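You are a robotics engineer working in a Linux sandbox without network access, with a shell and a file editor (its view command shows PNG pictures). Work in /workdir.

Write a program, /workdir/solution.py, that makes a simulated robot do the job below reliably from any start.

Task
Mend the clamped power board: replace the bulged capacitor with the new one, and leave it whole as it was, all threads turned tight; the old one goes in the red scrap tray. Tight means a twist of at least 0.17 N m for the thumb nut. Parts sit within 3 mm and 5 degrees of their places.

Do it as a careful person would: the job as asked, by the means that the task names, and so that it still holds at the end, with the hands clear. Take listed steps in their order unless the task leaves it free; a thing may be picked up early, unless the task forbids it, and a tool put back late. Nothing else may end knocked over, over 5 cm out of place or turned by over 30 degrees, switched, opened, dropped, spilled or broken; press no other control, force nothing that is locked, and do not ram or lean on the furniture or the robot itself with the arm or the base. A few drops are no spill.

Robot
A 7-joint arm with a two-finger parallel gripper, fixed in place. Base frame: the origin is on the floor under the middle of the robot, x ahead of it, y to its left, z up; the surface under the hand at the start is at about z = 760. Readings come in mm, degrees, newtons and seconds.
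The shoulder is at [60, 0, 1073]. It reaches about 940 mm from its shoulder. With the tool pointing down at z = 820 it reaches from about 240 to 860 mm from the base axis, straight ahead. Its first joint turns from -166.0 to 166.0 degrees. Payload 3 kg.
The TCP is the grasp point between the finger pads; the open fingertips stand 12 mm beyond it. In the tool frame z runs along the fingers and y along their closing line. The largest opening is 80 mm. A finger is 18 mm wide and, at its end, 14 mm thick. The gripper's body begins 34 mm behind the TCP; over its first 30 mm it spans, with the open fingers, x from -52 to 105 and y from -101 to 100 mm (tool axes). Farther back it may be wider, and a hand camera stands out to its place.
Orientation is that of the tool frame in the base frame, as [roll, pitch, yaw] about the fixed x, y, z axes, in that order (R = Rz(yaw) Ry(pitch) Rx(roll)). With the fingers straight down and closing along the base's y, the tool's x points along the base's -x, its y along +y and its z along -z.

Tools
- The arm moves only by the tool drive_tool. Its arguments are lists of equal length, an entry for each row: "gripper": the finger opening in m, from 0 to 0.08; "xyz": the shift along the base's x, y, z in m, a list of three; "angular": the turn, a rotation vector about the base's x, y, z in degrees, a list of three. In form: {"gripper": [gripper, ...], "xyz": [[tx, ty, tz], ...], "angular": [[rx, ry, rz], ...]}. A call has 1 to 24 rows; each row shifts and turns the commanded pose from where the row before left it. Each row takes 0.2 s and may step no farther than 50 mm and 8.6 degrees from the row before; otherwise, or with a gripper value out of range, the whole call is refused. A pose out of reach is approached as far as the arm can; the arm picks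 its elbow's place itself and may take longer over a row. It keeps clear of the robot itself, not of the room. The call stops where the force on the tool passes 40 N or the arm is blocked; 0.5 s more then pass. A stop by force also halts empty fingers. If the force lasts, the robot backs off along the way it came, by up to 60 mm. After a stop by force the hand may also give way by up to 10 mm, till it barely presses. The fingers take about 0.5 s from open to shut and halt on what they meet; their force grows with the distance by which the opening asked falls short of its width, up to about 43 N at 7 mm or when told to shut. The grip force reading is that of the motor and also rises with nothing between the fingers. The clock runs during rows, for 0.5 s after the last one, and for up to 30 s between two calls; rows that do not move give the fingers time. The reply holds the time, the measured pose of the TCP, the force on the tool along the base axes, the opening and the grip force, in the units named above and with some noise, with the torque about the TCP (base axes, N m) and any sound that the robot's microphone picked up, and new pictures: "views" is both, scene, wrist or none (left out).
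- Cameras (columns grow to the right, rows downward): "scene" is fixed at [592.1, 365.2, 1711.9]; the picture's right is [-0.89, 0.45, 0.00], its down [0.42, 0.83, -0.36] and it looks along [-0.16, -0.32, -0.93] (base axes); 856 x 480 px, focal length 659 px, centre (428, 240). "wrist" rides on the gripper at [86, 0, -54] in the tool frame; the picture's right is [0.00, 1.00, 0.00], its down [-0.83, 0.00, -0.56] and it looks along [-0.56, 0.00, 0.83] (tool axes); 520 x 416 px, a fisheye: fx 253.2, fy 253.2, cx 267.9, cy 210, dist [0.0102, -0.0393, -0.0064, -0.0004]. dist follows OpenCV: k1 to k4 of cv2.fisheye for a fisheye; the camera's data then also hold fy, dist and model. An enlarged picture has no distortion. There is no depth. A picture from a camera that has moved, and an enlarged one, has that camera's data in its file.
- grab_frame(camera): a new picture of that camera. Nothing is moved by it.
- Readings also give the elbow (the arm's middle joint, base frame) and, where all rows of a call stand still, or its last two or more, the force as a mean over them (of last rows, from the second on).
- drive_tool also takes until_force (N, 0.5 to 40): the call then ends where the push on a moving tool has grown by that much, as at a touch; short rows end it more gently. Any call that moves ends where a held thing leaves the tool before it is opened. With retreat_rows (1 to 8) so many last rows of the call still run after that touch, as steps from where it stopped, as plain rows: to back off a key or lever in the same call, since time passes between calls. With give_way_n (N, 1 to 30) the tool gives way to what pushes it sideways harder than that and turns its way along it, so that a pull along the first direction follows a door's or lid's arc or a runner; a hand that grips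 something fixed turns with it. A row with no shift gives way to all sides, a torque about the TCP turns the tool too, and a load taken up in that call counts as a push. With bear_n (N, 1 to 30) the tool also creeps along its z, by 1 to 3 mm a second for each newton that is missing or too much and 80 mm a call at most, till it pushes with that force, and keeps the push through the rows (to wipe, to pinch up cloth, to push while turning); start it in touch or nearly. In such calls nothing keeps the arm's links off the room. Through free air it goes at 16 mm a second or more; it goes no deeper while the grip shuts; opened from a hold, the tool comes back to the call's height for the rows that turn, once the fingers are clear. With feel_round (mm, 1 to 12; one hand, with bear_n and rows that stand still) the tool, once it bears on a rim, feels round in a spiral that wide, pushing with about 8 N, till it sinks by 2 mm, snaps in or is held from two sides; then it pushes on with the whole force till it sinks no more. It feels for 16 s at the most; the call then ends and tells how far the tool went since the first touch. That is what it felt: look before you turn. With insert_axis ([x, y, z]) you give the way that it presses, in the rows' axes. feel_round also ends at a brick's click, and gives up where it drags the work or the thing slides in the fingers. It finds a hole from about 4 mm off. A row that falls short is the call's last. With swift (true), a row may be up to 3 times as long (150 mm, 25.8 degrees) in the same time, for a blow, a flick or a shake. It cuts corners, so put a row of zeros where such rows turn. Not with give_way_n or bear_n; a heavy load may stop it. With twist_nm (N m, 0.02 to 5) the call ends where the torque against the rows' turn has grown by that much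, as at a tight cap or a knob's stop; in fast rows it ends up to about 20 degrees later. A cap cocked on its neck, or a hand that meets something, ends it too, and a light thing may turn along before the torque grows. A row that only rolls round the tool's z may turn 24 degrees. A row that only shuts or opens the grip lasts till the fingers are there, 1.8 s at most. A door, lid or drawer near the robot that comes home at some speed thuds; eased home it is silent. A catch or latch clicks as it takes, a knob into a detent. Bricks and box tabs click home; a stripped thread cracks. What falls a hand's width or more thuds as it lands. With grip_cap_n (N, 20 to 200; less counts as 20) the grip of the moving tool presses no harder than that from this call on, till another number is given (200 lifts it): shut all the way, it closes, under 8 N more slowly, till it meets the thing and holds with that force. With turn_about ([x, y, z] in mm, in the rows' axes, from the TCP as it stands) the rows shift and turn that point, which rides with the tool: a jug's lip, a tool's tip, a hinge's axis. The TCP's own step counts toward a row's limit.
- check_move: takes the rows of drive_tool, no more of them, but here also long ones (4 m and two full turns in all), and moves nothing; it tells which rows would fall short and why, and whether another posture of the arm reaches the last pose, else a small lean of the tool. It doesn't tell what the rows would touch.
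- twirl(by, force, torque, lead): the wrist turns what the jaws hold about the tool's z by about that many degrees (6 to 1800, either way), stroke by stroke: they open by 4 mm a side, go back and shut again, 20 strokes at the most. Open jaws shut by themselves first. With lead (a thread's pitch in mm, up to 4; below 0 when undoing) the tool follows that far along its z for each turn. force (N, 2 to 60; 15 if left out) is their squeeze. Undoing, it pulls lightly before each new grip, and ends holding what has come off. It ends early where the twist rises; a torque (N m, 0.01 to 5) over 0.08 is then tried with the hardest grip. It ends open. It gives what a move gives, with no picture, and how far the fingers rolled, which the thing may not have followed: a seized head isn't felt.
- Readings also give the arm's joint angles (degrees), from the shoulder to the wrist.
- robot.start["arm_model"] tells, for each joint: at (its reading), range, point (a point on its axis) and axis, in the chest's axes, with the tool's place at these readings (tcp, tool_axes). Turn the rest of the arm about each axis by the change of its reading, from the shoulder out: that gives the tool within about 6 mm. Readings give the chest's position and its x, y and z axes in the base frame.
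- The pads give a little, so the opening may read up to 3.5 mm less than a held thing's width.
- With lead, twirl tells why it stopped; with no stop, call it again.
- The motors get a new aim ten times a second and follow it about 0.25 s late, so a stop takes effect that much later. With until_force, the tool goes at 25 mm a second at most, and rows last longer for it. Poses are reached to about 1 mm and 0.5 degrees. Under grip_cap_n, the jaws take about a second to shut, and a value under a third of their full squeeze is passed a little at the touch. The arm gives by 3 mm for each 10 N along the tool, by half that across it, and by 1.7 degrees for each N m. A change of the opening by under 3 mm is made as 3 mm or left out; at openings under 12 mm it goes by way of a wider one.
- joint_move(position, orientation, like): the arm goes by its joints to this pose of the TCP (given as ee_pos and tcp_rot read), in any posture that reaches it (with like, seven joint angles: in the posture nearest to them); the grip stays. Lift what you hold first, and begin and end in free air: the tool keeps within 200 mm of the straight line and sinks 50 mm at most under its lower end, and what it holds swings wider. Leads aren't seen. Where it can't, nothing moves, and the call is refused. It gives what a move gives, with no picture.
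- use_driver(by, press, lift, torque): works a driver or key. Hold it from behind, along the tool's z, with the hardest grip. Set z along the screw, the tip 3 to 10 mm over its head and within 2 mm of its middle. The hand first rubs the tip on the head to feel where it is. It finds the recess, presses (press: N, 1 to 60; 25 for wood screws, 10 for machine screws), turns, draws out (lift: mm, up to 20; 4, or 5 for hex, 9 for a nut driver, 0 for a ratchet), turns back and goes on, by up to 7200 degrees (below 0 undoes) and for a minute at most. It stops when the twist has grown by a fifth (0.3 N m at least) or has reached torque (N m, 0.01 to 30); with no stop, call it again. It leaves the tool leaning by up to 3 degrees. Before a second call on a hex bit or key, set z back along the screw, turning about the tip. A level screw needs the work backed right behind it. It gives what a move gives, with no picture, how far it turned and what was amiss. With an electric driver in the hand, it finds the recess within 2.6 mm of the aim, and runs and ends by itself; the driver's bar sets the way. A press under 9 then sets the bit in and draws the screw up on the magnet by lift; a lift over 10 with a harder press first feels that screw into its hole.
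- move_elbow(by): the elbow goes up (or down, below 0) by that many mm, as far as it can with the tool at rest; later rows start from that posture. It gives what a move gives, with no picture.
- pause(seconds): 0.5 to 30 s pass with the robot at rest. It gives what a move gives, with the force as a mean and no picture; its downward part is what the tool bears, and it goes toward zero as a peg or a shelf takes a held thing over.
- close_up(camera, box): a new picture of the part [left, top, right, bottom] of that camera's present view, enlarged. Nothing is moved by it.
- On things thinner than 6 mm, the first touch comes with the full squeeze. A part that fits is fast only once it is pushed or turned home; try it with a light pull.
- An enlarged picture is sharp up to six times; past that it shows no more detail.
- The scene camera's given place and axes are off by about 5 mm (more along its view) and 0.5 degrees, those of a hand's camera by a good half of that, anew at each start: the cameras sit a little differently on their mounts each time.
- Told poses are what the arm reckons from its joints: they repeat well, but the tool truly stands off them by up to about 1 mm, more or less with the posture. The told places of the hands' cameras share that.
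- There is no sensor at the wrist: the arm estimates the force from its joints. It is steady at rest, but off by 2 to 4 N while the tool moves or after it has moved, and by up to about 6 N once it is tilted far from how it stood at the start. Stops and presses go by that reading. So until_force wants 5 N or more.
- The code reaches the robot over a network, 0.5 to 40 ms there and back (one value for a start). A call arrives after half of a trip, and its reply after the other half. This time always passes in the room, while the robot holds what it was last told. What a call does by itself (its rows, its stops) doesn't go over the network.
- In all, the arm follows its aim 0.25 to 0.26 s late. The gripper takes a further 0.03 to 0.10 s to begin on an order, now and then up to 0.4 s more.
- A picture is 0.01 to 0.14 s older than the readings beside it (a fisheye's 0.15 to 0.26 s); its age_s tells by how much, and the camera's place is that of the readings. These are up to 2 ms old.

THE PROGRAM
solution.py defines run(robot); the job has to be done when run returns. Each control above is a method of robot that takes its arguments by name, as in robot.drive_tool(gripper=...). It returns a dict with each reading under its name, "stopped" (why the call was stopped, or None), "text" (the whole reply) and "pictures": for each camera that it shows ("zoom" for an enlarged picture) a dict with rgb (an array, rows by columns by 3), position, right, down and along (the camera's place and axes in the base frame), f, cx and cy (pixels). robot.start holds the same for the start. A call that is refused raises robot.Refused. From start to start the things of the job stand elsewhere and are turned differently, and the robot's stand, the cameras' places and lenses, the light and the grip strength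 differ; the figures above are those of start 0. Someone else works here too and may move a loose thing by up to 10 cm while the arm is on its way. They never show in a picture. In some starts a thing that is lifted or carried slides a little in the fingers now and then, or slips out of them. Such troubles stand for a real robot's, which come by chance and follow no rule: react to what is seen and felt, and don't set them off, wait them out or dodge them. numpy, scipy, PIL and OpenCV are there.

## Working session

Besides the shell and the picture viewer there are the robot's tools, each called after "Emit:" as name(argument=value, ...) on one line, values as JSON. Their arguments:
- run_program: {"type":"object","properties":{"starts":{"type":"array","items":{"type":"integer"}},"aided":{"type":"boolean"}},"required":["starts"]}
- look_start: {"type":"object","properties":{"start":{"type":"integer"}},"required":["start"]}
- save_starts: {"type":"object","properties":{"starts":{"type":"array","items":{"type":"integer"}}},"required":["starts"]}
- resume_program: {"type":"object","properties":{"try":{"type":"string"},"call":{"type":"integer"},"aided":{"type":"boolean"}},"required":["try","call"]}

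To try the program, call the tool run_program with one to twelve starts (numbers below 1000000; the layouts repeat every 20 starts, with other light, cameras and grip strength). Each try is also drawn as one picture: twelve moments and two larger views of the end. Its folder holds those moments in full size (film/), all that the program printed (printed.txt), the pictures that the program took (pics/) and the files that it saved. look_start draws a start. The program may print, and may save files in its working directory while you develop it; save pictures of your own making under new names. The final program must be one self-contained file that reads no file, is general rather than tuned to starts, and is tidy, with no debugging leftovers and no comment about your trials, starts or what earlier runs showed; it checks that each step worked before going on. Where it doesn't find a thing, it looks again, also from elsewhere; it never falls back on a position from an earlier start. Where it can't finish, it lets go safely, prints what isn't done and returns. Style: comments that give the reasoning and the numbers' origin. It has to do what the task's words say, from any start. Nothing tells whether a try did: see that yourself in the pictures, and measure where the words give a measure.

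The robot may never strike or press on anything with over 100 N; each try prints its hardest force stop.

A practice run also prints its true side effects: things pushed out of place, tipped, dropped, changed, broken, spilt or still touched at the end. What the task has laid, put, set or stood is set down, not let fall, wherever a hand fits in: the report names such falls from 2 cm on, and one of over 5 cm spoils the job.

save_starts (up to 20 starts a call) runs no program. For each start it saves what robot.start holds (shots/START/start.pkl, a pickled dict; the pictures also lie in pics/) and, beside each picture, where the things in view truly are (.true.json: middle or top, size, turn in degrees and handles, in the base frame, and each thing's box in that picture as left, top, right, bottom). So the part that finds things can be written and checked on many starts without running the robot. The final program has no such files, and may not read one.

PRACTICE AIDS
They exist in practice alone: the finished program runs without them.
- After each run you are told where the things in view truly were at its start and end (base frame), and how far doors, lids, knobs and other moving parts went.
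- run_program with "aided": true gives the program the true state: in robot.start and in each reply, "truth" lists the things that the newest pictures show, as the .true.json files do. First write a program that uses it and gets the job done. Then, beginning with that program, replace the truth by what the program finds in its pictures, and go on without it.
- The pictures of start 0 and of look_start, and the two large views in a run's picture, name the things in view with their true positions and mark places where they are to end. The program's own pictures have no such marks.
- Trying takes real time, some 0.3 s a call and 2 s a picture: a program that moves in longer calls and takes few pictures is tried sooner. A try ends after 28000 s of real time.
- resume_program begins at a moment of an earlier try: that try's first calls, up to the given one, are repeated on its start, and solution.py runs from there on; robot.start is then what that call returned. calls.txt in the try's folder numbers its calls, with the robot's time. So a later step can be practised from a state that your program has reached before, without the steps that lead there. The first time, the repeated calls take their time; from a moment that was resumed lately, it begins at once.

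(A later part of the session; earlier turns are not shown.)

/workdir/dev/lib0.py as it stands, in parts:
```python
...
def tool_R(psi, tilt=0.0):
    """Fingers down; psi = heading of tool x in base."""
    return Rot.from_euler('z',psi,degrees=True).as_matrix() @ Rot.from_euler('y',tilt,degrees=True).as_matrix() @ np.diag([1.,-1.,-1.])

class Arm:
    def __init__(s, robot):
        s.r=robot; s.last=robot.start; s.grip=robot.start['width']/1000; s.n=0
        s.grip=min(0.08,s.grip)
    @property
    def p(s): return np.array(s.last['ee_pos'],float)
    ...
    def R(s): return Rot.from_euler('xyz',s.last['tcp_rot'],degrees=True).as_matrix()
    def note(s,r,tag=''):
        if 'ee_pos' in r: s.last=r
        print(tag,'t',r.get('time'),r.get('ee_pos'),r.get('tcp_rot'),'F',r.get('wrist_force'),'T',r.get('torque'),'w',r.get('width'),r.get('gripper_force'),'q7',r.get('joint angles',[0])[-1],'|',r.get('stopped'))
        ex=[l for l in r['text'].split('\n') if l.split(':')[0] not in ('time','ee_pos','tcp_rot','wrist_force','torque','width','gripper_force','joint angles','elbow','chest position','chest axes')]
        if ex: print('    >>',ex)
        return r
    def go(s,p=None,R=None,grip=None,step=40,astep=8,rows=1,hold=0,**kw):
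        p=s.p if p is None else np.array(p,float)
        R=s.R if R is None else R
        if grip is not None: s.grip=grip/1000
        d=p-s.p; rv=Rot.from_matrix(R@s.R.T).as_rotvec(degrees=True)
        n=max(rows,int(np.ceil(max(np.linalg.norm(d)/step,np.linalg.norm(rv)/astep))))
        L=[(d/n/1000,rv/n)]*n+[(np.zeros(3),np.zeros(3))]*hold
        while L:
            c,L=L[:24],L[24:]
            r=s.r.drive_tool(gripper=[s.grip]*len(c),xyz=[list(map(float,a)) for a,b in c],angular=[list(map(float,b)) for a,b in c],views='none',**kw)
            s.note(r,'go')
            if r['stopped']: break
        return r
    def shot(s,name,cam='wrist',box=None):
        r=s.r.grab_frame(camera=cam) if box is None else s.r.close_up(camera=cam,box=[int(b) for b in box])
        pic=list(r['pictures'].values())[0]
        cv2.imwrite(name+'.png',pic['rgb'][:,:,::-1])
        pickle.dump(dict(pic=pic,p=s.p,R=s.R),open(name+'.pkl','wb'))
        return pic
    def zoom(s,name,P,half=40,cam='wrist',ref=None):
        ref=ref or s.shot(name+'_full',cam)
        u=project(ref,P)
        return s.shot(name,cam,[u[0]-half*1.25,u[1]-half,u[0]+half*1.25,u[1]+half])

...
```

View /workdir/dev/t.png

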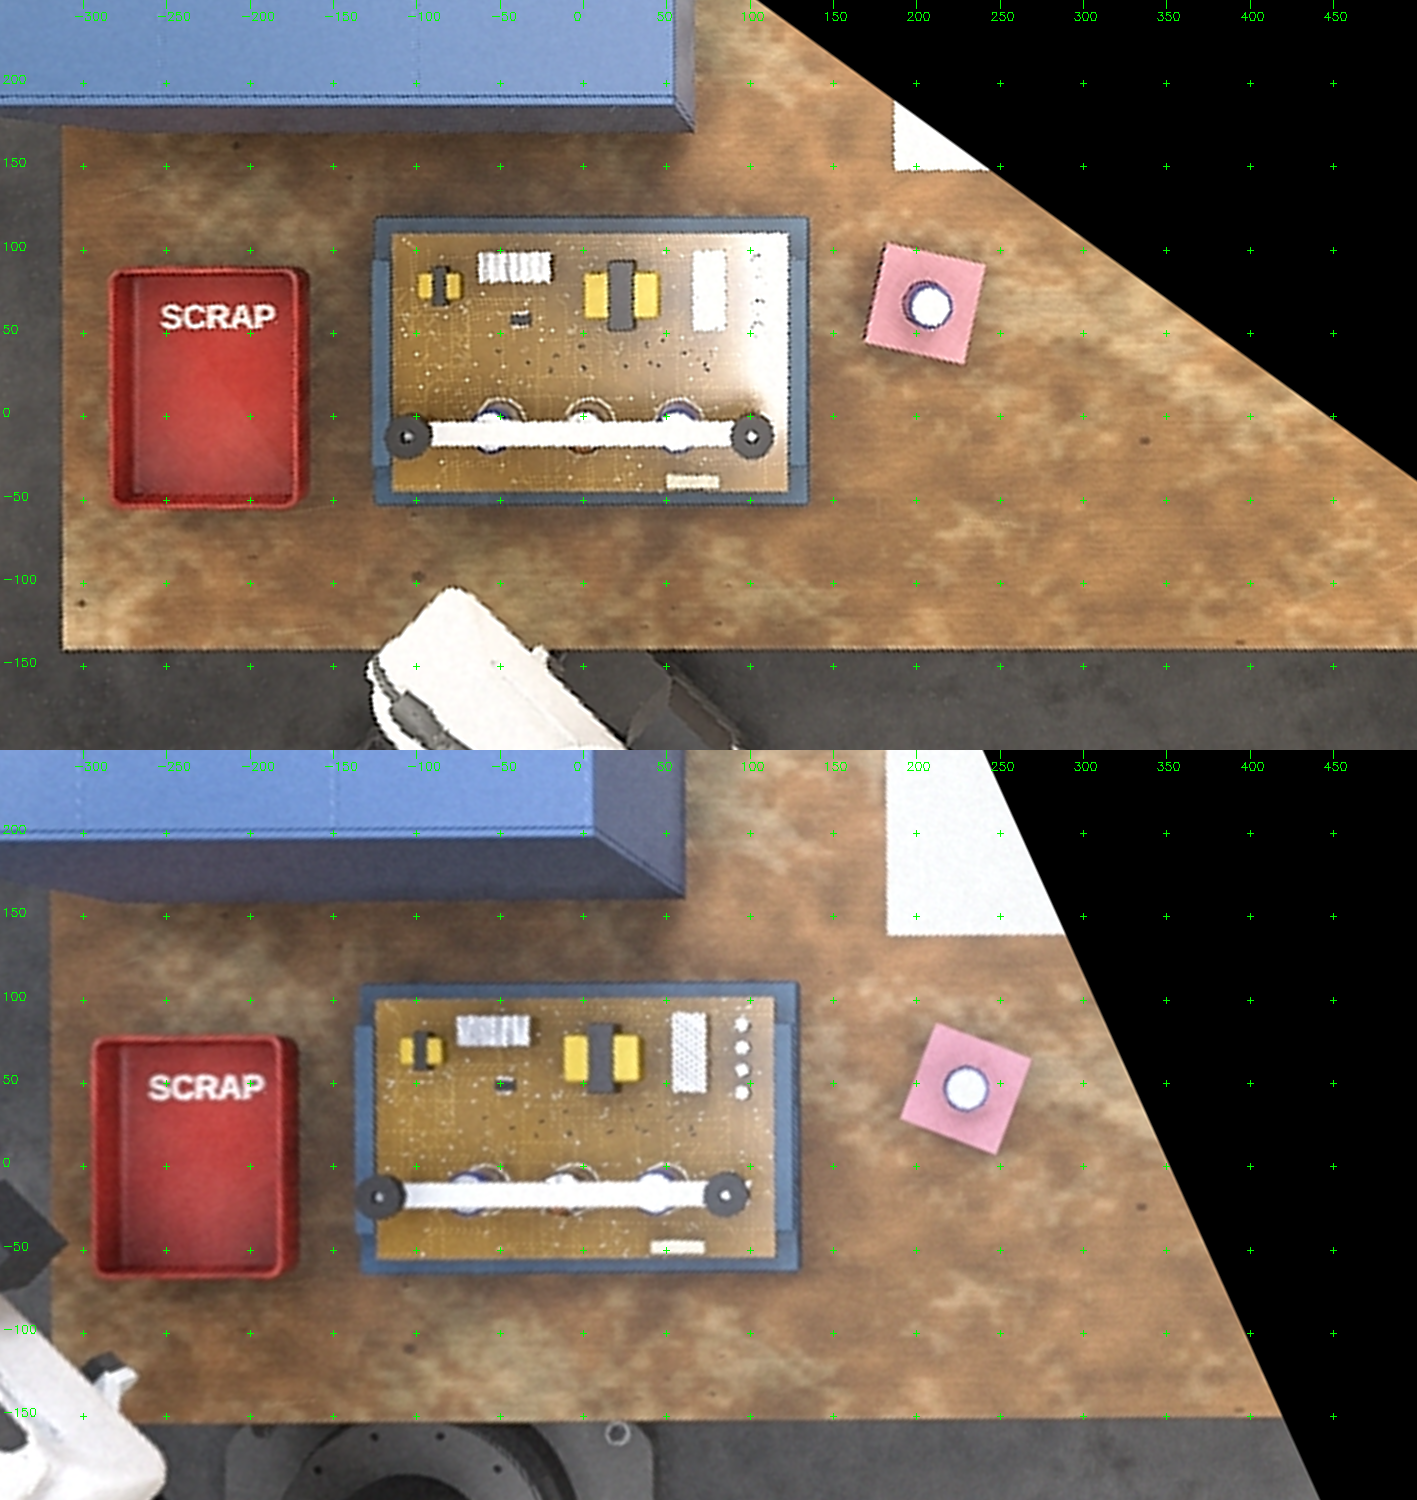

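```bash
cd /workdir; cat > dev/e3.py <<'E'
def run(robot):
    a=Arm(robot)
    a.go([500,0,950],tool_R(-135))
    p0=a.p.copy(); cum=np.zeros(3); R0=a.R; cr=np.zeros(3)
    def st(d,rv=(0,0,0),n=1,hold=0,tag=''):
        nonlocal cum,cr
        d=np.array(d,float); rv=np.array(rv,float); cum=cum+d; cr=cr+rv
        r=robot.drive_tool(gripper=[0.08]*(n+hold),xyz=[list(d/1000/n)]*n+[[0,0,0]]*hold,angular=[list(rv/n)]*n+[[0,0,0]]*hold,views='none')
        a.last=r
        print(tag,d,rv,'err',np.round(a.p-p0-cum,1),np.round(Rot.from_matrix(a.R@R0.T).as_rotvec(degrees=True)-cr,1),r['wrist_force'],r['torque'])
    for i in range(3): st([0,0,0],hold=4)
    for i in range(10): st([0.2,0,0])
    for i in range(6): st([-0.2,0,0])
    for i in range(3): st([0,0,0],hold=4)
    for i in range(5): st([0,0,-1])
    for i in range(4): st([0,0,-20]); st([0,0,20])
    for i in range(3): st([0,0,-20],n=15); st([0,0,20],n=15)
    for i in range(3): st([0,20,0],n=4); st([0,-20,0],n=4)
    for i in range(5): st([0,0,0],[0,0,0.2])
    for i in range(3): st([0,0,0],[0,0,20],n=3); st([0,0,0],[0,0,-20],n=3)
E
cat dev/lib0.py dev/e3.py > solution.py
```

```text
(no output)
```

Emit:
run_program(starts=[0], aided=true)

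```text
start 0: the program ran to its end; ended at 73 s after 59 calls; force stops 0; side effects: none; picture: runs/004_start0/film.png
truly, at the start (base frame, mm): hold-down bar middle [552.0, 99.0, 830.0], turned -45.0 degrees; new capacitor middle [749.0, 28.0, 785.0], turned -72.0 degrees; thumb nut middle [485.0, 165.0, 841.0], turned -45.0 degrees; thumb nut middle [618.0, 33.0, 841.0], turned -45.0 degrees; bulged capacitor middle [552.0, 99.0, 806.0], turned -45.0 degrees; scrap top [407.0, 272.0, 764.0], turned -45.0 degrees; red scrap tray middle [407.0, 272.0, 775.0], turned -45.0 degrees; small parts cabinet middle [647.0, 350.0, 884.0], turned 135.0 degrees
truly, at the end (base frame, mm): hold-down bar middle [552.0, 99.0, 830.0], turned -45.0 degrees; new capacitor middle [749.0, 28.0, 785.0], turned -72.0 degrees; thumb nut middle [485.0, 165.0, 841.0], turned -45.0 degrees; thumb nut middle [618.0, 33.0, 841.0], turned -45.0 degrees; bulged capacitor middle [552.0, 99.0, 806.0], turned -45.0 degrees; scrap top [407.0, 272.0, 764.0], turned -45.0 degrees; capacitor holder middle [749.0, 28.0, 768.0], turned -72.0 degrees; red scrap tray middle [407.0, 272.0, 775.0], turned -45.0 degrees; small parts cabinet middle [647.0, 350.0, 884.0], turned 135.0 degrees
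 [0. 0. 0.] err [0.  0.2 0.5] [-0.  -0.  -0.2] [1.7, 1.5, -0.1] [0.08, 0.04, 0.16]
 [ 0.  0. 20.] [0. 0. 0.] err [-0.4  0.3  0.7] [-0.1 -0.1 -0.1] [-0.2, 0.1, 0.1] [-0.03, -0.06, 0.11]
 [  0.   0. -20.] [0. 0. 0.] err [0.  0.2 1. ] [-0.1 -0.1 -0.1] [0.3, 1.6, 0.0] [-0.04, -0.11, 0.29]
 [ 0.  0. 20.] [0. 0. 0.] err [-0.3  0.4  0.6] [-0.1 -0.1 -0.1] [4.1, 0.4, -0.3] [0.07, 0.22, 0.4]
 [  0.   0. -20.] [0. 0. 0.] err [-0.1  0.7  1.3] [-0.1 -0.1 -0.1] [0.9, 0.3, -0.3] [0.07, 0.09, 0.14]
 [ 0.  0. 20.] [0. 0. 0.] err [0.  0.6 0.7] [-0.1 -0.1 -0.1] [1.6, 0.7, -1.3] [-0.02, -0.01, 0.1]
 [  0.   0. -20.] [0. 0. 0.] err [0.1 0.2 0.9] [-0.1 -0.1 -0.1] [0.0, 0.4, 0.4] [-0.03, 0.02, 0.33]
 [ 0.  0. 20.] [0. 0. 0.] err [-0.1  0.1  0.6] [-0.1 -0.1 -0.1] [0.0, 0.4, 0.6] [0.23, -0.23, 0.26]
 [ 0. 20.  0.] [0. 0. 0.] err [-0.3  1.1  0.6] [-0.1 -0.1 -0.1] [0.4, 2.1, 0.9] [-0.23, 0.17, 0.27]
 [  0. -20.   0.] [0. 0. 0.] err [0.1 0.5 0.4] [ 0.  -0.  -0.1] [1.1, 1.7, 0.3] [-0.24, 0.2, 0.27]
 [ 0. 20.  0.] [0. 0. 0.] err [0.1 0.6 0.6] [-0.1 -0.1 -0.1] [0.7, 1.4, 0.9] [-0.19, -0.13, 0.42]
 [  0. -20.   0.] [0. 0. 0.] err [-0.1  0.6  0.4] [ 0.  -0.  -0.1] [0.4, 1.2, 0.9] [-0.14, 0.02, 0.36]
 [ 0. 20.  0.] [0. 0. 0.] err [-0.2  0.8  0.4] [-0.1 -0.1 -0.1] [0.6, 0.5, 0.3] [-0.04, -0.17, 0.03]
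 [  0. -20.   0.] [0. 0. 0.] err [-0.2  0.   0.5] [ 0.  -0.  -0.1] [2.0, -0.2, -1.6] [-0.05, 0.03, 0.03]
 [0. 0. 0.] [0.  0.  0.2] err [-0.1  0.3  0.5] [-0.1 -0.1 -0.3] [2.0, -0.2, -1.6] [-0.05, 0.03, 0.04]
 [0. 0. 0.] [0.  0.  0.2] err [-0.1  0.3  0.5] [-0.1 -0.1 -0.5] [2.0, -0.3, -1.7] [-0.04, 0.03, 0.05]
 [0. 0. 0.] [0.  0.  0.2] err [-0.1  0.2  0.5] [-0.1 -0.1 -0.2] [2.2, -0.6, -1.0] [0.02, 0.13, 0.2]
 [0. 0. 0.] [0.  0.  0.2] err [-0.2  0.2  0.5] [-0.1 -0.1 -0.4] [2.2, -0.6, -0.9] [0.03, 0.13, 0.2]
 [0. 0. 0.] [0.  0.  0.2] err [-0.1  0.2  0.5] [-0.1 -0.1 -0.1] [2.7, -0.4, -0.6] [-0.08, 0.29, 0.37]
 [0. 0. 0.] [ 0.  0. 20.] err [-0.3  0.7  0.3] [-0.  -0.  -0.1] [1.7, 1.4, 0.3] [-0.04, 0.14, 0.23]
 [0. 0. 0.] [  0.   0. -20.] err [-0.3  0.5  0.4] [-0.1 -0.1 -0.3] [0.9, 1.0, 0.9] [-0.01, -0.02, 0.27]
 [0. 0. 0.] [ 0.  0. 20.] err [-0.3  0.3  0.3] [-0.  -0.   0.1] [1.6, 1.1, 0.5] [-0.08, -0.02, 0.24]
 [0. 0. 0.] [  0.   0. -20.] err [0.1 0.9 0.4] [-0.1 -0.1 -0.4] [2.6, 0.4, -1.1] [0.02, 0.23, 0.24]
 [0. 0. 0.] [ 0.  0. 20.] err [0.  0.4 0.2] [-0.  -0.   0.1] [1.0, 0.0, 0.0] [0.09, 0.04, 0.19]
 [0. 0. 0.] [  0.   0. -20.] err [0.  0.6 0.3] [-0.1 -0.1 -0.4] [0.3, -0.4, 1.2] [0.35, -0.18, 0.28]
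```

```bash
cd /workdir; cat runs/004_start0/printed.txt
```

```text
go t 1.9 [500.2, -0.7, 949.5] [180.0, -0.2, -134.8] F [2.3, 1.8, -0.5] T [-0.16, 0.05, 0.07] w 79.9 0.1 q7 -41.9 | None
    >> ["joints allow a turn about the tool's z of: [160.0, -170.0]"]
 [0. 0. 0.] [0. 0. 0.] err [0.  0.4 0.1] [-0.1 -0.1 -0.1] [2.2, 1.8, -0.7] [-0.15, 0.05, 0.07]
 [0. 0. 0.] [0. 0. 0.] err [0.  0.4 0.1] [-0.1 -0.1 -0.1] [2.2, 1.8, -0.6] [-0.15, 0.04, 0.08]
 [0. 0. 0.] [0. 0. 0.] err [0.  0.4 0.1] [-0.1 -0.1 -0.1] [2.2, 1.8, -0.6] [-0.15, 0.04, 0.09]
 [0.2 0.  0. ] [0. 0. 0.] err [-0.2  0.4  0.1] [-0.1 -0.1 -0.1] [2.1, 1.8, -0.6] [-0.16, 0.04, 0.08]
 [0.2 0.  0. ] [0. 0. 0.] err [-0.4  0.4  0.1] [-0.1 -0.1 -0.1] [2.2, 1.8, -0.7] [-0.15, 0.04, 0.1]
 [0.2 0.  0. ] [0. 0. 0.] err [-0.6  0.4  0.1] [-0.1 -0.1 -0.1] [2.2, 1.8, -0.6] [-0.16, 0.05, 0.08]
 [0.2 0.  0. ] [0. 0. 0.] err [0.1 0.  0.2] [-0.1 -0.1 -0.1] [1.6, 1.3, -0.4] [-0.29, -0.19, 0.3]
 [0.2 0.  0. ] [0. 0. 0.] err [-0.1  0.   0.3] [-0.1 -0.1 -0.1] [1.6, 1.3, -0.5] [-0.29, -0.19, 0.3]
 [0.2 0.  0. ] [0. 0. 0.] err [-0.3  0.   0.3] [-0.1 -0.1 -0.1] [1.6, 1.3, -0.5] [-0.29, -0.19, 0.3]
 [0.2 0.  0. ] [0. 0. 0.] err [-0.5  0.   0.3] [-0.1 -0.1 -0.1] [1.6, 1.3, -0.5] [-0.29, -0.19, 0.32]
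 [0.2 0.  0. ] [0. 0. 0.] err [0.3 0.3 0.2] [-0.1 -0.1 -0.1] [0.8, 1.1, -0.8] [-0.05, 0.02, 0.26]
 [0.2 0.  0. ] [0. 0. 0.] err [-0.1  0.1  0.3] [-0.1 -0.1 -0.1] [1.1, 1.0, -1.1] [-0.09, 0.09, 0.26]
 [0.2 0.  0. ] [0. 0. 0.] err [-0.3  0.1  0.3] [-0.1 -0.1 -0.1] [1.1, 1.0, -1.0] [-0.09, 0.1, 0.26]
 [-0.2  0.   0. ] [0. 0. 0.] err [-0.1  0.1  0.3] [-0.1 -0.1 -0.1] [1.0, 1.0, -1.0] [-0.08, 0.1, 0.26]
 [-0.2  0.   0. ] [0. 0. 0.] err [0.1 0.1 0.3] [-0.1 -0.1 -0.1] [1.1, 1.0, -1.0] [-0.1, 0.08, 0.25]
 [-0.2  0.   0. ] [0. 0. 0.] err [0.3 0.1 0.3] [-0.1 -0.1 -0.1] [1.0, 1.0, -1.1] [-0.11, 0.09, 0.26]
 [-0.2  0.   0. ] [0. 0. 0.] err [0.5 0.1 0.3] [-0.1 -0.1 -0.1] [1.1, 1.0, -1.0] [-0.09, 0.09, 0.26]
 [-0.2  0.   0. ] [0. 0. 0.] err [-0.2  0.4  0.5] [-0.1 -0.1 -0.1] [0.5, 1.5, -1.3] [-0.2, -0.07, 0.22]
 [-0.2  0.   0. ] [0. 0. 0.] err [0.1 0.3 0.4] [-0.1 -0.1 -0.1] [0.5, 1.5, -1.4] [-0.19, -0.06, 0.23]
 [0. 0. 0.] [0. 0. 0.] err [0.1 0.3 0.4] [-0.1 -0.1 -0.1] [0.6, 1.6, -1.3] [-0.19, -0.06, 0.22]
 [0. 0. 0.] [0. 0. 0.] err [0.1 0.3 0.4] [-0.1 -0.1 -0.1] [0.6, 1.5, -1.4] [-0.21, -0.07, 0.22]
 [0. 0. 0.] [0. 0. 0.] err [0.1 0.3 0.4] [-0.1 -0.1 -0.1] [0.6, 1.5, -1.4] [-0.2, -0.06, 0.22]
 [ 0.  0. -1.] [0. 0. 0.] err [-0.1  0.6  0. ] [-0.1 -0.1 -0.1] [1.0, 1.3, -0.4] [-0.07, 0.13, 0.24]
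 [ 0.  0. -1.] [0. 0. 0.] err [-0.1  0.6  0.2] [-0.1 -0.1 -0.1] [0.3, 1.1, 0.1] [0.06, -0.03, 0.28]
 [ 0.  0. -1.] [0. 0. 0.] err [0.  0.5 0.1] [-0.1 -0.1 -0.1] [0.8, 1.6, 0.4] [-0.11, -0.03, 0.25]
 [ 0.  0. -1.] [0. 0. 0.] err [-0.1  0.5  0. ] [-0.1 -0.1 -0.1] [0.6, 1.6, -0.2] [-0.08, -0.01, 0.29]
 [ 0.  0. -1.] [0. 0. 0.] err [-0.3  0.5  1.1] [-0.1 -0.1 -0.1] [0.5, 1.5, -0.2] [-0.07, -0.01, 0.28]
 [  0.   0. -20.] [0. 0. 0.] err [0.3 0.6 1.1] [-0.1 -0.1 -0.2] [1.7, 1.0, 0.6] [-0.12, 0.02, 0.22]
 [ 0.  0. 20.] [0. 0. 0.] err [-0.4  0.6  0.3] [-0.1 -0.1 -0.1] [0.1, 0.8, -0.3] [-0.04, -0.09, 0.47]
 [  0.   0. -20.] [0. 0. 0.] err [0.1 0.1 0.6] [-0.  -0.  -0.2] [0.5, 0.5, 0.6] [0.01, -0.18, 0.37]
 [ 0.  0. 20.] [0. 0. 0.] err [-0.4  0.3  0.2] [-0.1 -0.1 -0.1] [-0.2, -1.0, 0.1] [0.1, -0.12, 0.33]
 [  0.   0. -20.] [0. 0. 0.] err [0.3 0.2 0.4] [ 0.  -0.  -0.2] [-0.9, 0.0, -0.5] [-0.03, -0.16, 0.34]
 [ 0.  0. 20.] [0. 0. 0.] err [-0.4  0.3 -0.2] [-0.1 -0.1 -0.1] [1.3, -1.3, -0.3] [0.27, 0.03, 0.17]
 [  0.   0. -20.] [0. 0. 0.] err [0.  0.2 0.5] [-0.  -0.  -0.2] [1.7, 1.5, -0.1] [0.08, 0.04, 0.16]
 [ 0.  0. 20.] [0. 0. 0.] err [-0.4  0.3  0.7] [-0.1 -0.1 -0.1] [-0.2, 0.1, 0.1] [-0.03, -0.06, 0.11]
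 [  0.   0. -20.] [0. 0. 0.] err [0.  0.2 1. ] [-0.1 -0.1 -0.1] [0.3, 1.6, 0.0] [-0.04, -0.11, 0.29]
 [ 0.  0. 20.] [0. 0. 0.] err [-0.3  0.4  0.6] [-0.1 -0.1 -0.1] [4.1, 0.4, -0.3] [0.07, 0.22, 0.4]
 [  0.   0. -20.] [0. 0. 0.] err [-0.1  0.7  1.3] [-0.1 -0.1 -0.1] [0.9, 0.3, -0.3] [0.07, 0.09, 0.14]
 [ 0.  0. 20.] [0. 0. 0.] err [0.  0.6 0.7] [-0.1 -0.1 -0.1] [1.6, 0.7, -1.3] [-0.02, -0.01, 0.1]
 [  0.   0. -20.] [0. 0. 0.] err [0.1 0.2 0.9] [-0.1 -0.1 -0.1] [0.0, 0.4, 0.4] [-0.03, 0.02, 0.33]
 [ 0.  0. 20.] [0. 0. 0.] err [-0.1  0.1  0.6] [-0.1 -0.1 -0.1] [0.0, 0.4, 0.6] [0.23, -0.23, 0.26]
 [ 0. 20.  0.] [0. 0. 0.] err [-0.3  1.1  0.6] [-0.1 -0.1 -0.1] [0.4, 2.1, 0.9] [-0.23, 0.17, 0.27]
 [  0. -20.   0.] [0. 0. 0.] err [0.1 0.5 0.4] [ 0.  -0.  -0.1] [1.1, 1.7, 0.3] [-0.24, 0.2, 0.27]
 [ 0. 20.  0.] [0. 0. 0.] err [0.1 0.6 0.6] [-0.1 -0.1 -0.1] [0.7, 1.4, 0.9] [-0.19, -0.13, 0.42]
 [  0. -20.   0.] [0. 0. 0.] err [-0.1  0.6  0.4] [ 0.  -0.  -0.1] [0.4, 1.2, 0.9] [-0.14, 0.02, 0.36]
 [ 0. 20.  0.] [0. 0. 0.] err [-0.2  0.8  0.4] [-0.1 -0.1 -0.1] [0.6, 0.5, 0.3] [-0.04, -0.17, 0.03]
 [  0. -20.   0.] [0. 0. 0.] err [-0.2  0.   0.5] [ 0.  -0.  -0.1] [2.0, -0.2, -1.6] [-0.05, 0.03, 0.03]
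 [0. 0. 0.] [0.  0.  0.2] err [-0.1  0.3  0.5] [-0.1 -0.1 -0.3] [2.0, -0.2, -1.6] [-0.05, 0.03, 0.04]
 [0. 0. 0.] [0.  0.  0.2] err [-0.1  0.3  0.5] [-0.1 -0.1 -0.5] [2.0, -0.3, -1.7] [-0.04, 0.03, 0.05]
 [0. 0. 0.] [0.  0.  0.2] err [-0.1  0.2  0.5] [-0.1 -0.1 -0.2] [2.2, -0.6, -1.0] [0.02, 0.13, 0.2]
 [0. 0. 0.] [0.  0.  0.2] err [-0.2  0.2  0.5] [-0.1 -0.1 -0.4] [2.2, -0.6, -0.9] [0.03, 0.13, 0.2]
 [0. 0. 0.] [0.  0.  0.2] err [-0.1  0.2  0.5] [-0.1 -0.1 -0.1] [2.7, -0.4, -0.6] [-0.08, 0.29, 0.37]
 [0. 0. 0.] [ 0.  0. 20.] err [-0.3  0.7  0.3] [-0.  -0.  -0.1] [1.7, 1.4, 0.3] [-0.04, 0.14, 0.23]
 [0. 0. 0.] [  0.   0. -20.] err [-0.3  0.5  0.4] [-0.1 -0.1 -0.3] [0.9, 1.0, 0.9] [-0.01, -0.02, 0.27]
 [0. 0. 0.] [ 0.  0. 20.] err [-0.3  0.3  0.3] [-0.  -0.   0.1] [1.6, 1.1, 0.5] [-0.08, -0.02, 0.24]
 [0. 0. 0.] [  0.   0. -20.] err [0.1 0.9 0.4] [-0.1 -0.1 -0.4] [2.6, 0.4, -1.1] [0.02, 0.23, 0.24]
 [0. 0. 0.] [ 0.  0. 20.] err [0.  0.4 0.2] [-0.  -0.   0.1] [1.0, 0.0, 0.0] [0.09, 0.04, 0.19]
 [0. 0. 0.] [  0.   0. -20.] err [0.  0.6 0.3] [-0.1 -0.1 -0.4] [0.3, -0.4, 1.2] [0.35, -0.18, 0.28]
```

```bash
cd /workdir; python3 - <<'E'
s=open('dev/lib0.py').read()
old=s[s.index("    def go(s"):s.index("    def shot(")]
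new='''    def sync(s): s.cp=s.p.copy(); s.cR=s.R.copy()
    def go(s,p=None,R=None,grip=None,step=40,astep=8,rows=1,hold=0,**kw):
        p=s.cp if p is None else np.array(p,float)
        R=s.cR if R is None else R
        if grip is not None: s.grip=grip/1000
        d=p-s.cp; rv=Rot.from_matrix(R@s.cR.T).as_rotvec(degrees=True)
        n=max(rows,int(np.ceil(max(np.linalg.norm(d)/step,np.linalg.norm(rv)/astep))))
        L=[(d/n/1000,rv/n)]*n+[(np.zeros(3),np.zeros(3))]*hold
        s.cp,s.cR=p,R
        while L:
            c,L=L[:24],L[24:]
            r=s.r.drive_tool(gripper=[s.grip]*len(c),xyz=[list(map(float,a)) for a,b in c],angular=[list(map(float,b)) for a,b in c],views='none',**kw)
            s.note(r,'go')
            if r['stopped']: s.sync(); break
        if 'bear_n' in kw or 'give_way_n' in kw: s.sync()
        return r
    def dz(s,z,**kw): return s.go(s.cp+[0,0,z],**kw)
    def twirl(s,**kw):
        r=s.note(s.r.twirl(**kw),'twirl'); s.sync()
        s.grip=r['width']/1000 if r['gripper_force']<3 else 0.0
        return r
    def tr(s,*names):
        r=s.r.grab_frame(camera='scene'); r2=s.r.grab_frame(camera='wrist')
        seen=[]
        for t in r.get('truth',[])+r2.get('truth',[]):
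            if any(n in t['name'] for n in names):
                k=(t['name'],t.get('centre'),t.get('yaw'),t.get('tilt'),t.get('foot_top_z'))
                if k not in seen: seen.append(k); print('    TRUTH',*k)
'''
s=s.replace(old,new).replace("s.grip=min(0.08,s.grip)","s.grip=min(0.08,s.grip); s.sync()")
s=s.replace("'chest axes')]","'chest axes','mean force',\"joints allow a turn about the tool's z of\")]")
open('dev/lib0.py','w').write(s)
E
cat > dev/e4.py <<'E'
def run(robot):
    a=Arm(robot)
    c=np.array([551.7,98.9,0]); th=-45
    B=Rot.from_euler('z',th,degrees=True).as_matrix()
    W=lambda x,y,z: c+B@[x,y,z]
    R=tool_R(th-90)
    a.go(W(94,0,960),R)
    for x,px in ((94,60),(-94,0)):
        a.go(W(x,0,880),R,grip=40)
        a.go(W(x,0,847.5),R,step=10)
        a.twirl(by=-1800,force=25,torque=0.6,lead=-1.0)
        a.tr('nut')
        a.go(W(x,0,852.5),tool_R(th))
        r=a.twirl(by=-900,force=25,torque=0.6,lead=-1.0)
        a.tr('nut')
        a.dz(15,step=5)
        a.go(W(x,0,880),tool_R(th)); a.go(W(x,0,880),R)
        a.shot(f'held{x}',box=[200,200,340,340])
        a.go(W(px,-100,880),R); a.go(W(px,-100,785),R)
        a.go(W(px,-100,768),R,step=2,until_force=6)
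        a.tr('nut')
        a.go(grip=45); a.go(W(px,-100,810),hold=1)
        a.zoom(f'park{x}',W(px,-100,770),45)
        a.go(W(px,-100,880),R)
    a.go(W(-94,0,875),R,hold=1); a.zoom('stud',W(-94,0,836),30)
    a.go(W(0,0,880),tool_R(th+180),grip=40)
    a.go(W(0,0,839),step=10)
    a.go(grip=0,hold=2)
    a.shot('bar0',box=[60,0,460,400])
    a.dz(8,step=2); a.tr('bar'); a.dz(20,step=4); a.tr('bar')
    a.shot('bar1',box=[60,0,460,400]); a.shot('bar1f')
    a.go(W(-190,-100,870)); a.go(W(-190,-100,785)); 
    a.go(W(-190,-100,768),step=2,until_force=6); a.tr('bar')
    a.go(grip=40); a.go(W(-190,-100,880),hold=1); a.shot('bar2',box=[60,0,460,400])
    a.go(W(0,0,880),R,hold=1)
    a.zoom('caps',W(0,0,810),110); a.zoom('cap',W(0,0,810),45)
    a.go(W(-94,0,875),R,hold=1); a.zoom('stud2',W(-94,0,830),30)
    a.go(W(0,0,880),tool_R(th+180),grip=45)
    a.go(W(0,0,814),step=10)
    a.go(grip=0,hold=2)
    for i in range(8):
        a.dz(1.5,hold=1)
    a.tr('bulged')
    a.dz(40,step=5); a.tr('bulged')
    a.shot('oldheld',box=[160,140,380,360])
    a.go(W(-225,0,870)); a.go(W(-225,0,810)); 
    a.go(W(-225,0,780),step=2,until_force=6); a.tr('bulged')
    a.go(grip=45); a.tr('bulged'); a.go(W(-225,0,880)); a.zoom('tray',W(-225,0,780),50)
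    a.go(W(0,0,880),R); a.go(W(0,0,850),R,hold=1); a.zoom('socket',W(0,0,785),35)
E
cat dev/lib0.py dev/e4.py > solution.py
```

```text
(no output)
```

Emit:
run_program(starts=[0], aided=true)

```text
start 0: the program ran to its end; ended at 357 s after 110 calls; force stops 4, the hardest at 50 N; side effects: none; picture: runs/005_start0/film.png
truly, at the start (base frame, mm): hold-down bar middle [552.0, 99.0, 830.0], turned -45.0 degrees; new capacitor middle [749.0, 28.0, 785.0], turned -72.0 degrees; thumb nut middle [485.0, 165.0, 841.0], turned -45.0 degrees; thumb nut middle [618.0, 33.0, 841.0], turned -45.0 degrees; bulged capacitor middle [552.0, 99.0, 806.0], turned -45.0 degrees; scrap top [407.0, 272.0, 764.0], turned -45.0 degrees; red scrap tray middle [407.0, 272.0, 775.0], turned -45.0 degrees; small parts cabinet middle [647.0, 350.0, 884.0], turned 135.0 degrees
truly, at the end (base frame, mm): hold-down bar middle [552.0, 99.0, 835.0], turned -45.0 degrees; new capacitor middle [749.0, 28.0, 785.0], turned -72.0 degrees; thumb nut middle [485.0, 165.0, 846.0], turned -82.0 degrees; thumb nut middle [618.0, 33.0, 846.0], turned -45.0 degrees; bulged capacitor middle [555.0, 95.0, 808.0], turned -45.0 degrees; scrap top [407.0, 272.0, 764.0], turned -45.0 degrees; capacitor holder middle [749.0, 28.0, 768.0], turned -72.0 degrees; red scrap tray middle [407.0, 272.0, 775.0], turned -45.0 degrees; small parts cabinet middle [647.0, 350.0, 884.0], turned 135.0 degrees
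 t 348.1 [542.5, 106.9, 820.1] [179.7, 0.4, 134.5] F [0.4, -1.9, -4.0] T [-0.06, 0.18, 0.4] w 24.1 42.9 q7 67.6 | stopped in row 2: the force on the tool passed its limit at 44 N (the readings are from after the stop); the commanded pose is now the measured one
    >> ['stops so far: 2, the hardest at 45 N', 'stopped in row 2: the force on the tool passed its limit at 44 N (the readings are from after the stop); the commanded pose is now the measured one']
go t 349.0 [536.0, 115.9, 820.8] [179.2, 0.8, 134.0] F [0.5, 4.1, 1.2] T [-0.24, 0.04, 0.29] w 0.0 31.1 q7 69.4 | stopped in row 2: the force on the tool passed its limit at 50 N (the readings are from after the stop); the commanded pose is now the measured one
    >> ['stops so far: 3, the hardest at 50 N', 'stopped in row 2: the force on the tool passed its limit at 50 N (the readings are from after the stop); the commanded pose is now the measured one']
go t 349.8 [540.9, 110.5, 823.0] [179.1, 0.9, 133.6] F [-0.9, 3.8, 1.9] T [-0.05, -0.03, 0.02] w 0.0 31.2 q7 69.0 | stopped in row 1: the force on the tool changed by as much as was asked; the commanded pose now lies on the row's line, as far along as the tool got
    >> ['stops so far: 3, the hardest at 50 N', "stopped in row 1: the force on the tool changed by as much as was asked; the commanded pose now lies on the row's line, as far along as the tool got"]
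    TRUTH bulged capacitor [555.0, 95.0, 808.0] -45.0 16 [785.0, 832.0]
go t 350.9 [540.4, 109.2, 820.8] [179.0, 0.9, 133.6] F [0.3, 1.1, 1.1] T [-0.13, -0.2, 0.18] w 44.6 0.1 q7 69.0 | None
    >> ['stops so far: 3, the hardest at 50 N']
    TRUTH bulged capacitor [555.0, 95.0, 808.0] -45.0 16 [785.0, 832.0]
go t 352.8 [391.5, 256.3, 878.1] [179.1, 0.9, 133.4] F [1.4, 0.2, 0.6] T [-0.06, 0.03, 0.34] w 44.6 0.0 q7 85.6 | None
    >> ['stops so far: 3, the hardest at 50 N']
go t 355.9 [552.1, 96.6, 877.7] [-179.9, -0.1, -134.8] F [0.6, 0.3, 1.2] T [-0.01, -0.03, 0.28] w 44.6 0.0 q7 -28.8 | None
    >> ['stops so far: 3, the hardest at 50 N']
go t 356.9 [551.1, 96.8, 851.3] [180.0, -0.3, -135.1] F [0.7, -0.4, -0.7] T [0.24, -0.1, 0.25] w 44.6 0.0 q7 -26.6 | stopped in row 2: the force on the tool passed its limit at 40 N (the readings are from after the stop); the commanded pose is now the measured one
    >> ['stops so far: 4, the hardest at 50 N', 'stopped in row 2: the force on the tool passed its limit at 40 N (the readings are from after the stop); the commanded pose is now the measured one']
```

```bash
cd /workdir; cat runs/005_start0/printed.txt | cut -c1-190
```

```text
go t 2.0 [618.5, 32.3, 959.8] [179.8, -0.3, -134.9] F [2.8, 1.9, -0.2] T [-0.13, 0.06, 0.24] w 79.9 0.1 q7 -44.0 | None
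go t 2.9 [618.8, 32.7, 880.4] [179.9, -0.3, -135.1] F [1.3, -0.1, 1.4] T [0.14, -0.2, 0.1] w 40.0 0.1 q7 -45.9 | None
go t 4.3 [618.4, 32.6, 847.5] [179.9, -0.3, -135.1] F [-0.1, 0.3, 1.6] T [0.08, -0.1, 0.33] w 40.0 0.1 q7 -46.9 | None
twirl t 69.3 [617.7, 32.3, 850.4] [-179.3, 0.2, 45.1] F [1.5, -0.2, 0.0] T [0.03, 0.13, 0.4] w 37.4 0.0 q7 -204.0 | None
    >> ['fingers rolled: -900.0', 'strokes: 6']
    TRUTH thumb nut [485.0, 165.0, 841.0] -45.0 0 [834.0, 848.0]
    TRUTH thumb nut [618.0, 33.0, 844.0] 135.0 0 [837.0, 851.0]
go t 72.3 [617.7, 32.2, 852.7] [-179.9, -0.1, -45.1] F [0.8, 1.0, 0.5] T [-0.01, -0.12, 0.33] w 37.4 0.0 q7 -121.6 | None
twirl t 145.6 [618.0, 32.0, 855.5] [-179.3, 0.3, -44.6] F [-0.5, 0.0, 1.3] T [-0.02, -0.28, 0.21] w 36.4 0.1 q7 -121.3 | None
    >> ['fingers rolled: -900.0', 'strokes: 7']
    TRUTH thumb nut [485.0, 165.0, 841.0] -45.0 0 [834.0, 848.0]
    TRUTH thumb nut [618.0, 33.0, 846.0] -45.0 0 [839.0, 853.0]
go t 146.9 [617.4, 31.9, 870.3] [-179.2, 0.2, -44.6] F [0.9, 0.3, 0.3] T [-0.11, 0.05, 0.35] w 36.4 0.0 q7 -122.3 | None
go t 147.6 [618.0, 32.7, 880.5] [-180.0, -0.1, -45.0] F [1.3, 0.3, -0.7] T [-0.14, 0.03, 0.22] w 36.4 0.1 q7 -121.6 | None
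go t 150.6 [617.7, 32.2, 880.4] [179.9, -0.1, -135.2] F [0.7, -0.1, 1.5] T [-0.02, 0.11, 0.04] w 36.4 0.1 q7 -37.3 | None
go t 151.8 [522.9, -14.7, 879.6] [-180.0, 0.1, -134.9] F [0.2, -0.6, -0.6] T [0.08, -0.02, 0.17] w 36.4 0.0 q7 -45.4 | None
go t 152.9 [523.2, -14.0, 784.1] [179.9, -0.2, -134.9] F [0.7, -0.3, -0.2] T [0.07, 0.09, 0.06] w 36.4 0.0 q7 -40.2 | None
go t 155.4 [523.2, -14.9, 772.0] [179.9, -0.1, -134.9] F [1.0, 0.3, 0.5] T [0.07, -0.21, 0.19] w 36.4 0.0 q7 -39.7 | stopped in row 9: the force on the tool changed by as much as was asked; 
    >> ["stopped in row 9: the force on the tool changed by as much as was asked; the commanded pose now lies on the row's line, as far along as the tool got"]
    TRUTH thumb nut [485.0, 165.0, 841.0] -45.0 0 [834.0, 848.0]
    TRUTH thumb nut [618.0, 33.0, 846.0] -45.0 0 [839.0, 853.0]
go t 156.4 [523.2, -14.9, 772.0] [179.9, -0.1, -134.9] F [1.0, 0.3, 0.1] T [0.16, -0.22, 0.21] w 45.4 0.1 q7 -39.7 | None
go t 157.4 [523.5, -14.0, 809.6] [180.0, -0.1, -134.9] F [0.8, 0.2, -0.7] T [-0.1, -0.05, 0.33] w 45.4 0.1 q7 -41.3 | None
go t 158.5 [522.9, -13.6, 880.0] [-179.9, 0.2, -135.0] F [0.3, 1.1, -0.9] T [-0.27, -0.17, 0.08] w 45.4 0.2 q7 -45.1 | None
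go t 160.8 [485.6, 165.9, 880.0] [-179.9, 0.2, -135.0] F [0.7, -0.4, -0.9] T [0.2, -0.1, 0.22] w 40.3 0.1 q7 -20.9 | None
go t 162.2 [485.9, 165.4, 847.5] [-179.9, 0.2, -135.0] F [-0.4, 0.9, 1.0] T [-0.13, -0.28, 0.27] w 40.3 0.0 q7 -17.7 | None
twirl t 227.0 [484.7, 165.3, 850.8] [-179.9, 0.2, 74.9] F [2.4, 0.7, 1.0] T [0.11, 0.06, 0.46] w 37.1 0.1 q7 -209.2 | None
    >> ['fingers rolled: -930.0', 'strokes: 6']
    TRUTH thumb nut [618.0, 33.0, 846.0] -45.0 0 [839.0, 853.0]
    TRUTH thumb nut [485.0, 165.0, 844.0] 164.0 0 [837.0, 851.0]
go t 230.6 [485.0, 165.0, 853.0] [-179.9, -0.1, -45.0] F [-0.2, 0.6, 0.5] T [0.1, -0.3, 0.41] w 37.1 0.1 q7 -101.2 | None
twirl t 292.6 [484.6, 165.2, 855.2] [-179.9, 0.3, 75.1] F [0.6, 1.0, 0.4] T [-0.18, 0.01, 0.13] w 35.6 0.1 q7 -209.3 | None
    >> ['fingers rolled: -840.0', 'strokes: 6']
    TRUTH thumb nut [485.0, 165.0, 846.0] -82.0 0 [839.0, 853.0]
    TRUTH thumb nut [618.0, 33.0, 846.0] -45.0 0 [839.0, 853.0]
go t 293.8 [484.8, 165.3, 870.2] [-180.0, 0.3, 75.1] F [0.6, -0.6, 1.2] T [0.18, 0.0, 0.2] w 35.6 0.0 q7 -208.7 | None
go t 297.6 [485.2, 165.0, 879.6] [-180.0, 0.1, -45.5] F [0.2, 2.2, -0.1] T [-0.17, -0.13, 0.23] w 35.6 0.1 q7 -104.0 | None
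go t 300.5 [484.8, 165.0, 880.3] [-179.9, 0.2, -135.4] F [0.8, 0.9, 0.1] T [0.06, -0.05, 0.33] w 35.6 0.0 q7 -17.6 | None
go t 302.1 [480.1, 27.4, 880.4] [-180.0, 0.2, -135.1] F [1.6, 2.0, -0.3] T [-0.22, 0.02, 0.4] w 35.6 0.0 q7 -41.7 | None
go t 303.2 [480.7, 27.9, 785.9] [-179.9, 0.2, -135.1] F [0.5, -0.7, 1.1] T [0.11, -0.11, 0.27] w 35.6 0.0 q7 -19.5 | None
go t 305.6 [480.4, 28.1, 772.2] [-180.0, 0.2, -135.1] F [0.8, -0.5, 2.6] T [0.13, -0.09, 0.09] w 35.6 0.2 q7 -17.5 | stopped in row 9: the force on the tool changed by as much as was asked; 
    >> ["stopped in row 9: the force on the tool changed by as much as was asked; the commanded pose now lies on the row's line, as far along as the tool got"]
    TRUTH thumb nut [485.0, 165.0, 846.0] -82.0 0 [839.0, 853.0]
    TRUTH thumb nut [618.0, 33.0, 846.0] -45.0 0 [839.0, 853.0]
go t 306.4 [480.4, 28.1, 772.2] [-180.0, 0.2, -135.1] F [1.0, -0.6, 1.6] T [0.06, -0.08, 0.07] w 44.6 0.1 q7 -17.5 | None
go t 307.3 [480.5, 27.9, 809.9] [-180.0, 0.2, -135.1] F [0.4, 0.7, -0.6] T [0.06, 0.01, 0.08] w 44.6 0.1 q7 -24.5 | None
go t 308.4 [480.4, 28.3, 879.8] [179.9, 0.0, -135.0] F [1.9, 0.1, 0.1] T [0.27, 0.1, 0.2] w 44.6 0.1 q7 -41.3 | None
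go t 310.0 [485.3, 165.6, 875.0] [179.9, -0.2, -135.0] F [1.9, -0.6, 0.5] T [0.21, 0.03, 0.37] w 44.6 0.0 q7 -15.9 | None
go t 313.0 [551.9, 99.2, 880.3] [179.9, -0.3, 135.1] F [-0.2, 0.6, 0.7] T [0.0, -0.02, 0.3] w 39.6 0.0 q7 62.5 | None
go t 314.6 [551.0, 99.4, 838.6] [179.9, -0.3, 135.3] F [0.8, 1.2, 1.1] T [0.14, -0.07, 0.32] w 39.6 0.1 q7 67.3 | None
go t 315.9 [550.8, 99.3, 838.4] [179.9, -0.3, 134.8] F [0.8, 1.3, 0.8] T [-0.19, -0.08, 0.25] w 12.2 43.0 q7 67.7 | None
go t 317.3 [551.5, 99.0, 843.1] [179.9, -0.3, 134.9] F [2.7, 1.4, -10.6] T [0.0, 0.02, 0.39] w 12.2 43.0 q7 67.2 | None
    TRUTH hold-down bar [552.0, 99.0, 835.0] -45.0 0 [831.0, 839.0]
go t 318.8 [551.6, 98.7, 866.9] [179.8, -0.2, 134.8] F [2.1, 0.5, 0.3] T [0.0, 0.06, 0.16] w 0.0 33.6 q7 64.8 | stopped in row 5: the held thing left the tool; the commanded pose is now the 
    >> ['stopped in row 5: the held thing left the tool; the commanded pose is now the measured one']
    TRUTH hold-down bar [552.0, 99.0, 830.0] -45.0 0 [826.0, 834.0]
go t 320.9 [346.9, 162.0, 869.8] [179.8, -0.2, 134.8] F [2.1, -0.9, 0.1] T [0.07, 0.03, 0.38] w 0.0 32.8 q7 60.4 | None
go t 322.2 [347.3, 162.5, 784.8] [179.9, -0.2, 134.7] F [0.1, 0.8, 0.4] T [-0.16, -0.2, 0.42] w 0.0 32.8 q7 101.2 | None
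go t 324.5 [346.4, 162.2, 772.4] [179.9, -0.3, 134.8] F [-1.2, -1.3, 2.3] T [0.1, -0.06, 0.3] w 0.0 32.6 q7 106.3 | stopped in row 9: the force on the tool changed by as much as was asked; t
    >> ["stopped in row 9: the force on the tool changed by as much as was asked; the commanded pose now lies on the row's line, as far along as the tool got"]
    TRUTH hold-down bar [552.0, 99.0, 830.0] -45.0 0 [826.0, 834.0]
go t 325.6 [346.5, 162.2, 772.5] [179.9, -0.3, 134.8] F [0.4, -0.5, 1.7] T [0.0, -0.1, 0.16] w 40.0 0.0 q7 106.3 | None
go t 327.2 [346.7, 162.4, 879.6] [179.9, -0.3, 134.7] F [0.0, 0.0, -0.8] T [-0.12, -0.06, 0.06] w 40.0 0.1 q7 57.6 | None
go t 330.4 [552.2, 98.8, 879.6] [179.9, 0.0, -135.0] F [-0.6, 0.7, -0.8] T [-0.04, -0.15, 0.26] w 40.0 0.0 q7 -26.4 | None
go t 332.0 [485.2, 166.0, 874.7] [179.9, 0.0, -135.0] F [1.6, -0.3, 0.0] T [0.07, 0.1, 0.12] w 40.0 0.1 q7 -18.6 | None
go t 335.1 [551.8, 99.9, 879.5] [179.9, 0.0, 134.8] F [0.7, 0.4, 0.5] T [0.04, -0.06, 0.25] w 45.0 0.1 q7 61.0 | None
go t 337.0 [551.2, 100.1, 813.8] [-180.0, 0.0, 135.0] F [2.6, 0.4, 1.9] T [0.05, 0.12, 0.27] w 45.0 0.1 q7 66.4 | None
go t 338.4 [551.0, 99.5, 813.9] [-180.0, 0.0, 135.0] F [0.6, -1.3, 2.4] T [-0.08, -0.01, 0.16] w 24.1 42.7 q7 66.3 | None
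go t 339.3 [551.0, 99.5, 813.9] [-180.0, 0.0, 135.0] F [2.4, -0.2, -1.3] T [-0.06, -0.03, 0.16] w 24.1 42.6 q7 66.3 | None
go t 340.2 [551.0, 99.5, 813.9] [-180.0, 0.0, 135.0] F [3.2, 0.4, -6.6] T [-0.07, -0.05, 0.16] w 24.1 43.1 q7 66.3 | None
go t 341.2 [550.8, 99.4, 815.0] [-180.0, 0.0, 135.0] F [2.5, 0.5, -8.0] T [0.07, 0.04, 0.34] w 24.1 43.0 q7 66.2 | None
go t 342.1 [551.0, 99.5, 819.1] [-180.0, 0.0, 135.0] F [2.6, 0.3, -2.8] T [-0.09, 0.42, 0.36] w 24.1 42.9 q7 65.9 | None
    >> ['heard: pop']
go t 343.1 [550.9, 99.5, 819.1] [-180.0, 0.0, 135.0] F [3.6, 0.5, -4.4] T [-0.06, 0.38, 0.36] w 24.1 43.5 q7 65.9 | None
go t 344.0 [550.9, 99.5, 819.1] [179.9, 0.0, 135.0] F [4.4, 0.6, -10.1] T [-0.05, 0.34, 0.36] w 24.1 42.5 q7 65.9 | None
go t 344.9 [550.9, 99.5, 819.2] [179.9, 0.0, 135.0] F [4.2, 0.6, -13.7] T [-0.06, 0.33, 0.35] w 24.1 43.2 q7 65.9 | None
go t 345.9 [550.8, 99.5, 819.2] [-180.0, 0.0, 135.0] F [4.3, 0.6, -17.0] T [-0.06, 0.34, 0.35] w 24.1 42.8 q7 65.9 | None
    TRUTH bulged capacitor [552.0, 99.0, 811.0] -45.0 1 [790.0, 831.0]
go t 347.1 [550.8, 99.5, 819.3] [-179.7, -0.1, 134.9] F [1.5, -2.2, -8.3] T [0.18, 0.09, 0.21] w 24.1 42.4 q7 65.9 | stopped in row 3: the force on the tool passed its limit at 45 N (the rea
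    >> ['stops so far: 1, the hardest at 45 N', 'stopped in row 3: the force on the tool passed its limit at 45 N (the readings are from after the stop); the commanded pose is now the measur
    TRUTH bulged capacitor [552.0, 99.0, 811.0] -45.0 0 [790.0, 831.0]
go t 348.1 [542.5, 106.9, 820.1] [179.7, 0.4, 134.5] F [0.4, -1.9, -4.0] T [-0.06, 0.18, 0.4] w 24.1 42.9 q7 67.6 | stopped in row 2: the force on the tool passed its limit at 44 N (the read
    >> ['stops so far: 2, the hardest at 45 N', 'stopped in row 2: the force on the tool passed its limit at 44 N (the readings are from after the stop); the commanded pose is now the measur
go t 349.0 [536.0, 115.9, 820.8] [179.2, 0.8, 134.0] F [0.5, 4.1, 1.2] T [-0.24, 0.04, 0.29] w 0.0 31.1 q7 69.4 | stopped in row 2: the force on the tool passed its limit at 50 N (the readin
    >> ['stops so far: 3, the hardest at 50 N', 'stopped in row 2: the force on the tool passed its limit at 50 N (the readings are from after the stop); the commanded pose is now the measur
go t 349.8 [540.9, 110.5, 823.0] [179.1, 0.9, 133.6] F [-0.9, 3.8, 1.9] T [-0.05, -0.03, 0.02] w 0.0 31.2 q7 69.0 | stopped in row 1: the force on the tool changed by as much as was asked; t
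    >> ['stops so far: 3, the hardest at 50 N', "stopped in row 1: the force on the tool changed by as much as was asked; the commanded pose now lies on the row's line, as far along as the t
    TRUTH bulged capacitor [555.0, 95.0, 808.0] -45.0 16 [785.0, 832.0]
go t 350.9 [540.4, 109.2, 820.8] [179.0, 0.9, 133.6] F [0.3, 1.1, 1.1] T [-0.13, -0.2, 0.18] w 44.6 0.1 q7 69.0 | None
    >> ['stops so far: 3, the hardest at 50 N']
    TRUTH bulged capacitor [555.0, 95.0, 808.0] -45.0 16 [785.0, 832.0]
go t 352.8 [391.5, 256.3, 878.1] [179.1, 0.9, 133.4] F [1.4, 0.2, 0.6] T [-0.06, 0.03, 0.34] w 44.6 0.0 q7 85.6 | None
    >> ['stops so far: 3, the hardest at 50 N']
go t 355.9 [552.1, 96.6, 877.7] [-179.9, -0.1, -134.8] F [0.6, 0.3, 1.2] T [-0.01, -0.03, 0.28] w 44.6 0.0 q7 -28.8 | None
    >> ['stops so far: 3, the hardest at 50 N']
go t 356.9 [551.1, 96.8, 851.3] [180.0, -0.3, -135.1] F [0.7, -0.4, -0.7] T [0.24, -0.1, 0.25] w 44.6 0.0 q7 -26.6 | stopped in row 2: the force on the tool passed its limit at 40 N (the rea
    >> ['stops so far: 4, the hardest at 50 N', 'stopped in row 2: the force on the tool passed its limit at 40 N (the readings are from after the stop); the commanded pose is now the measur
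```

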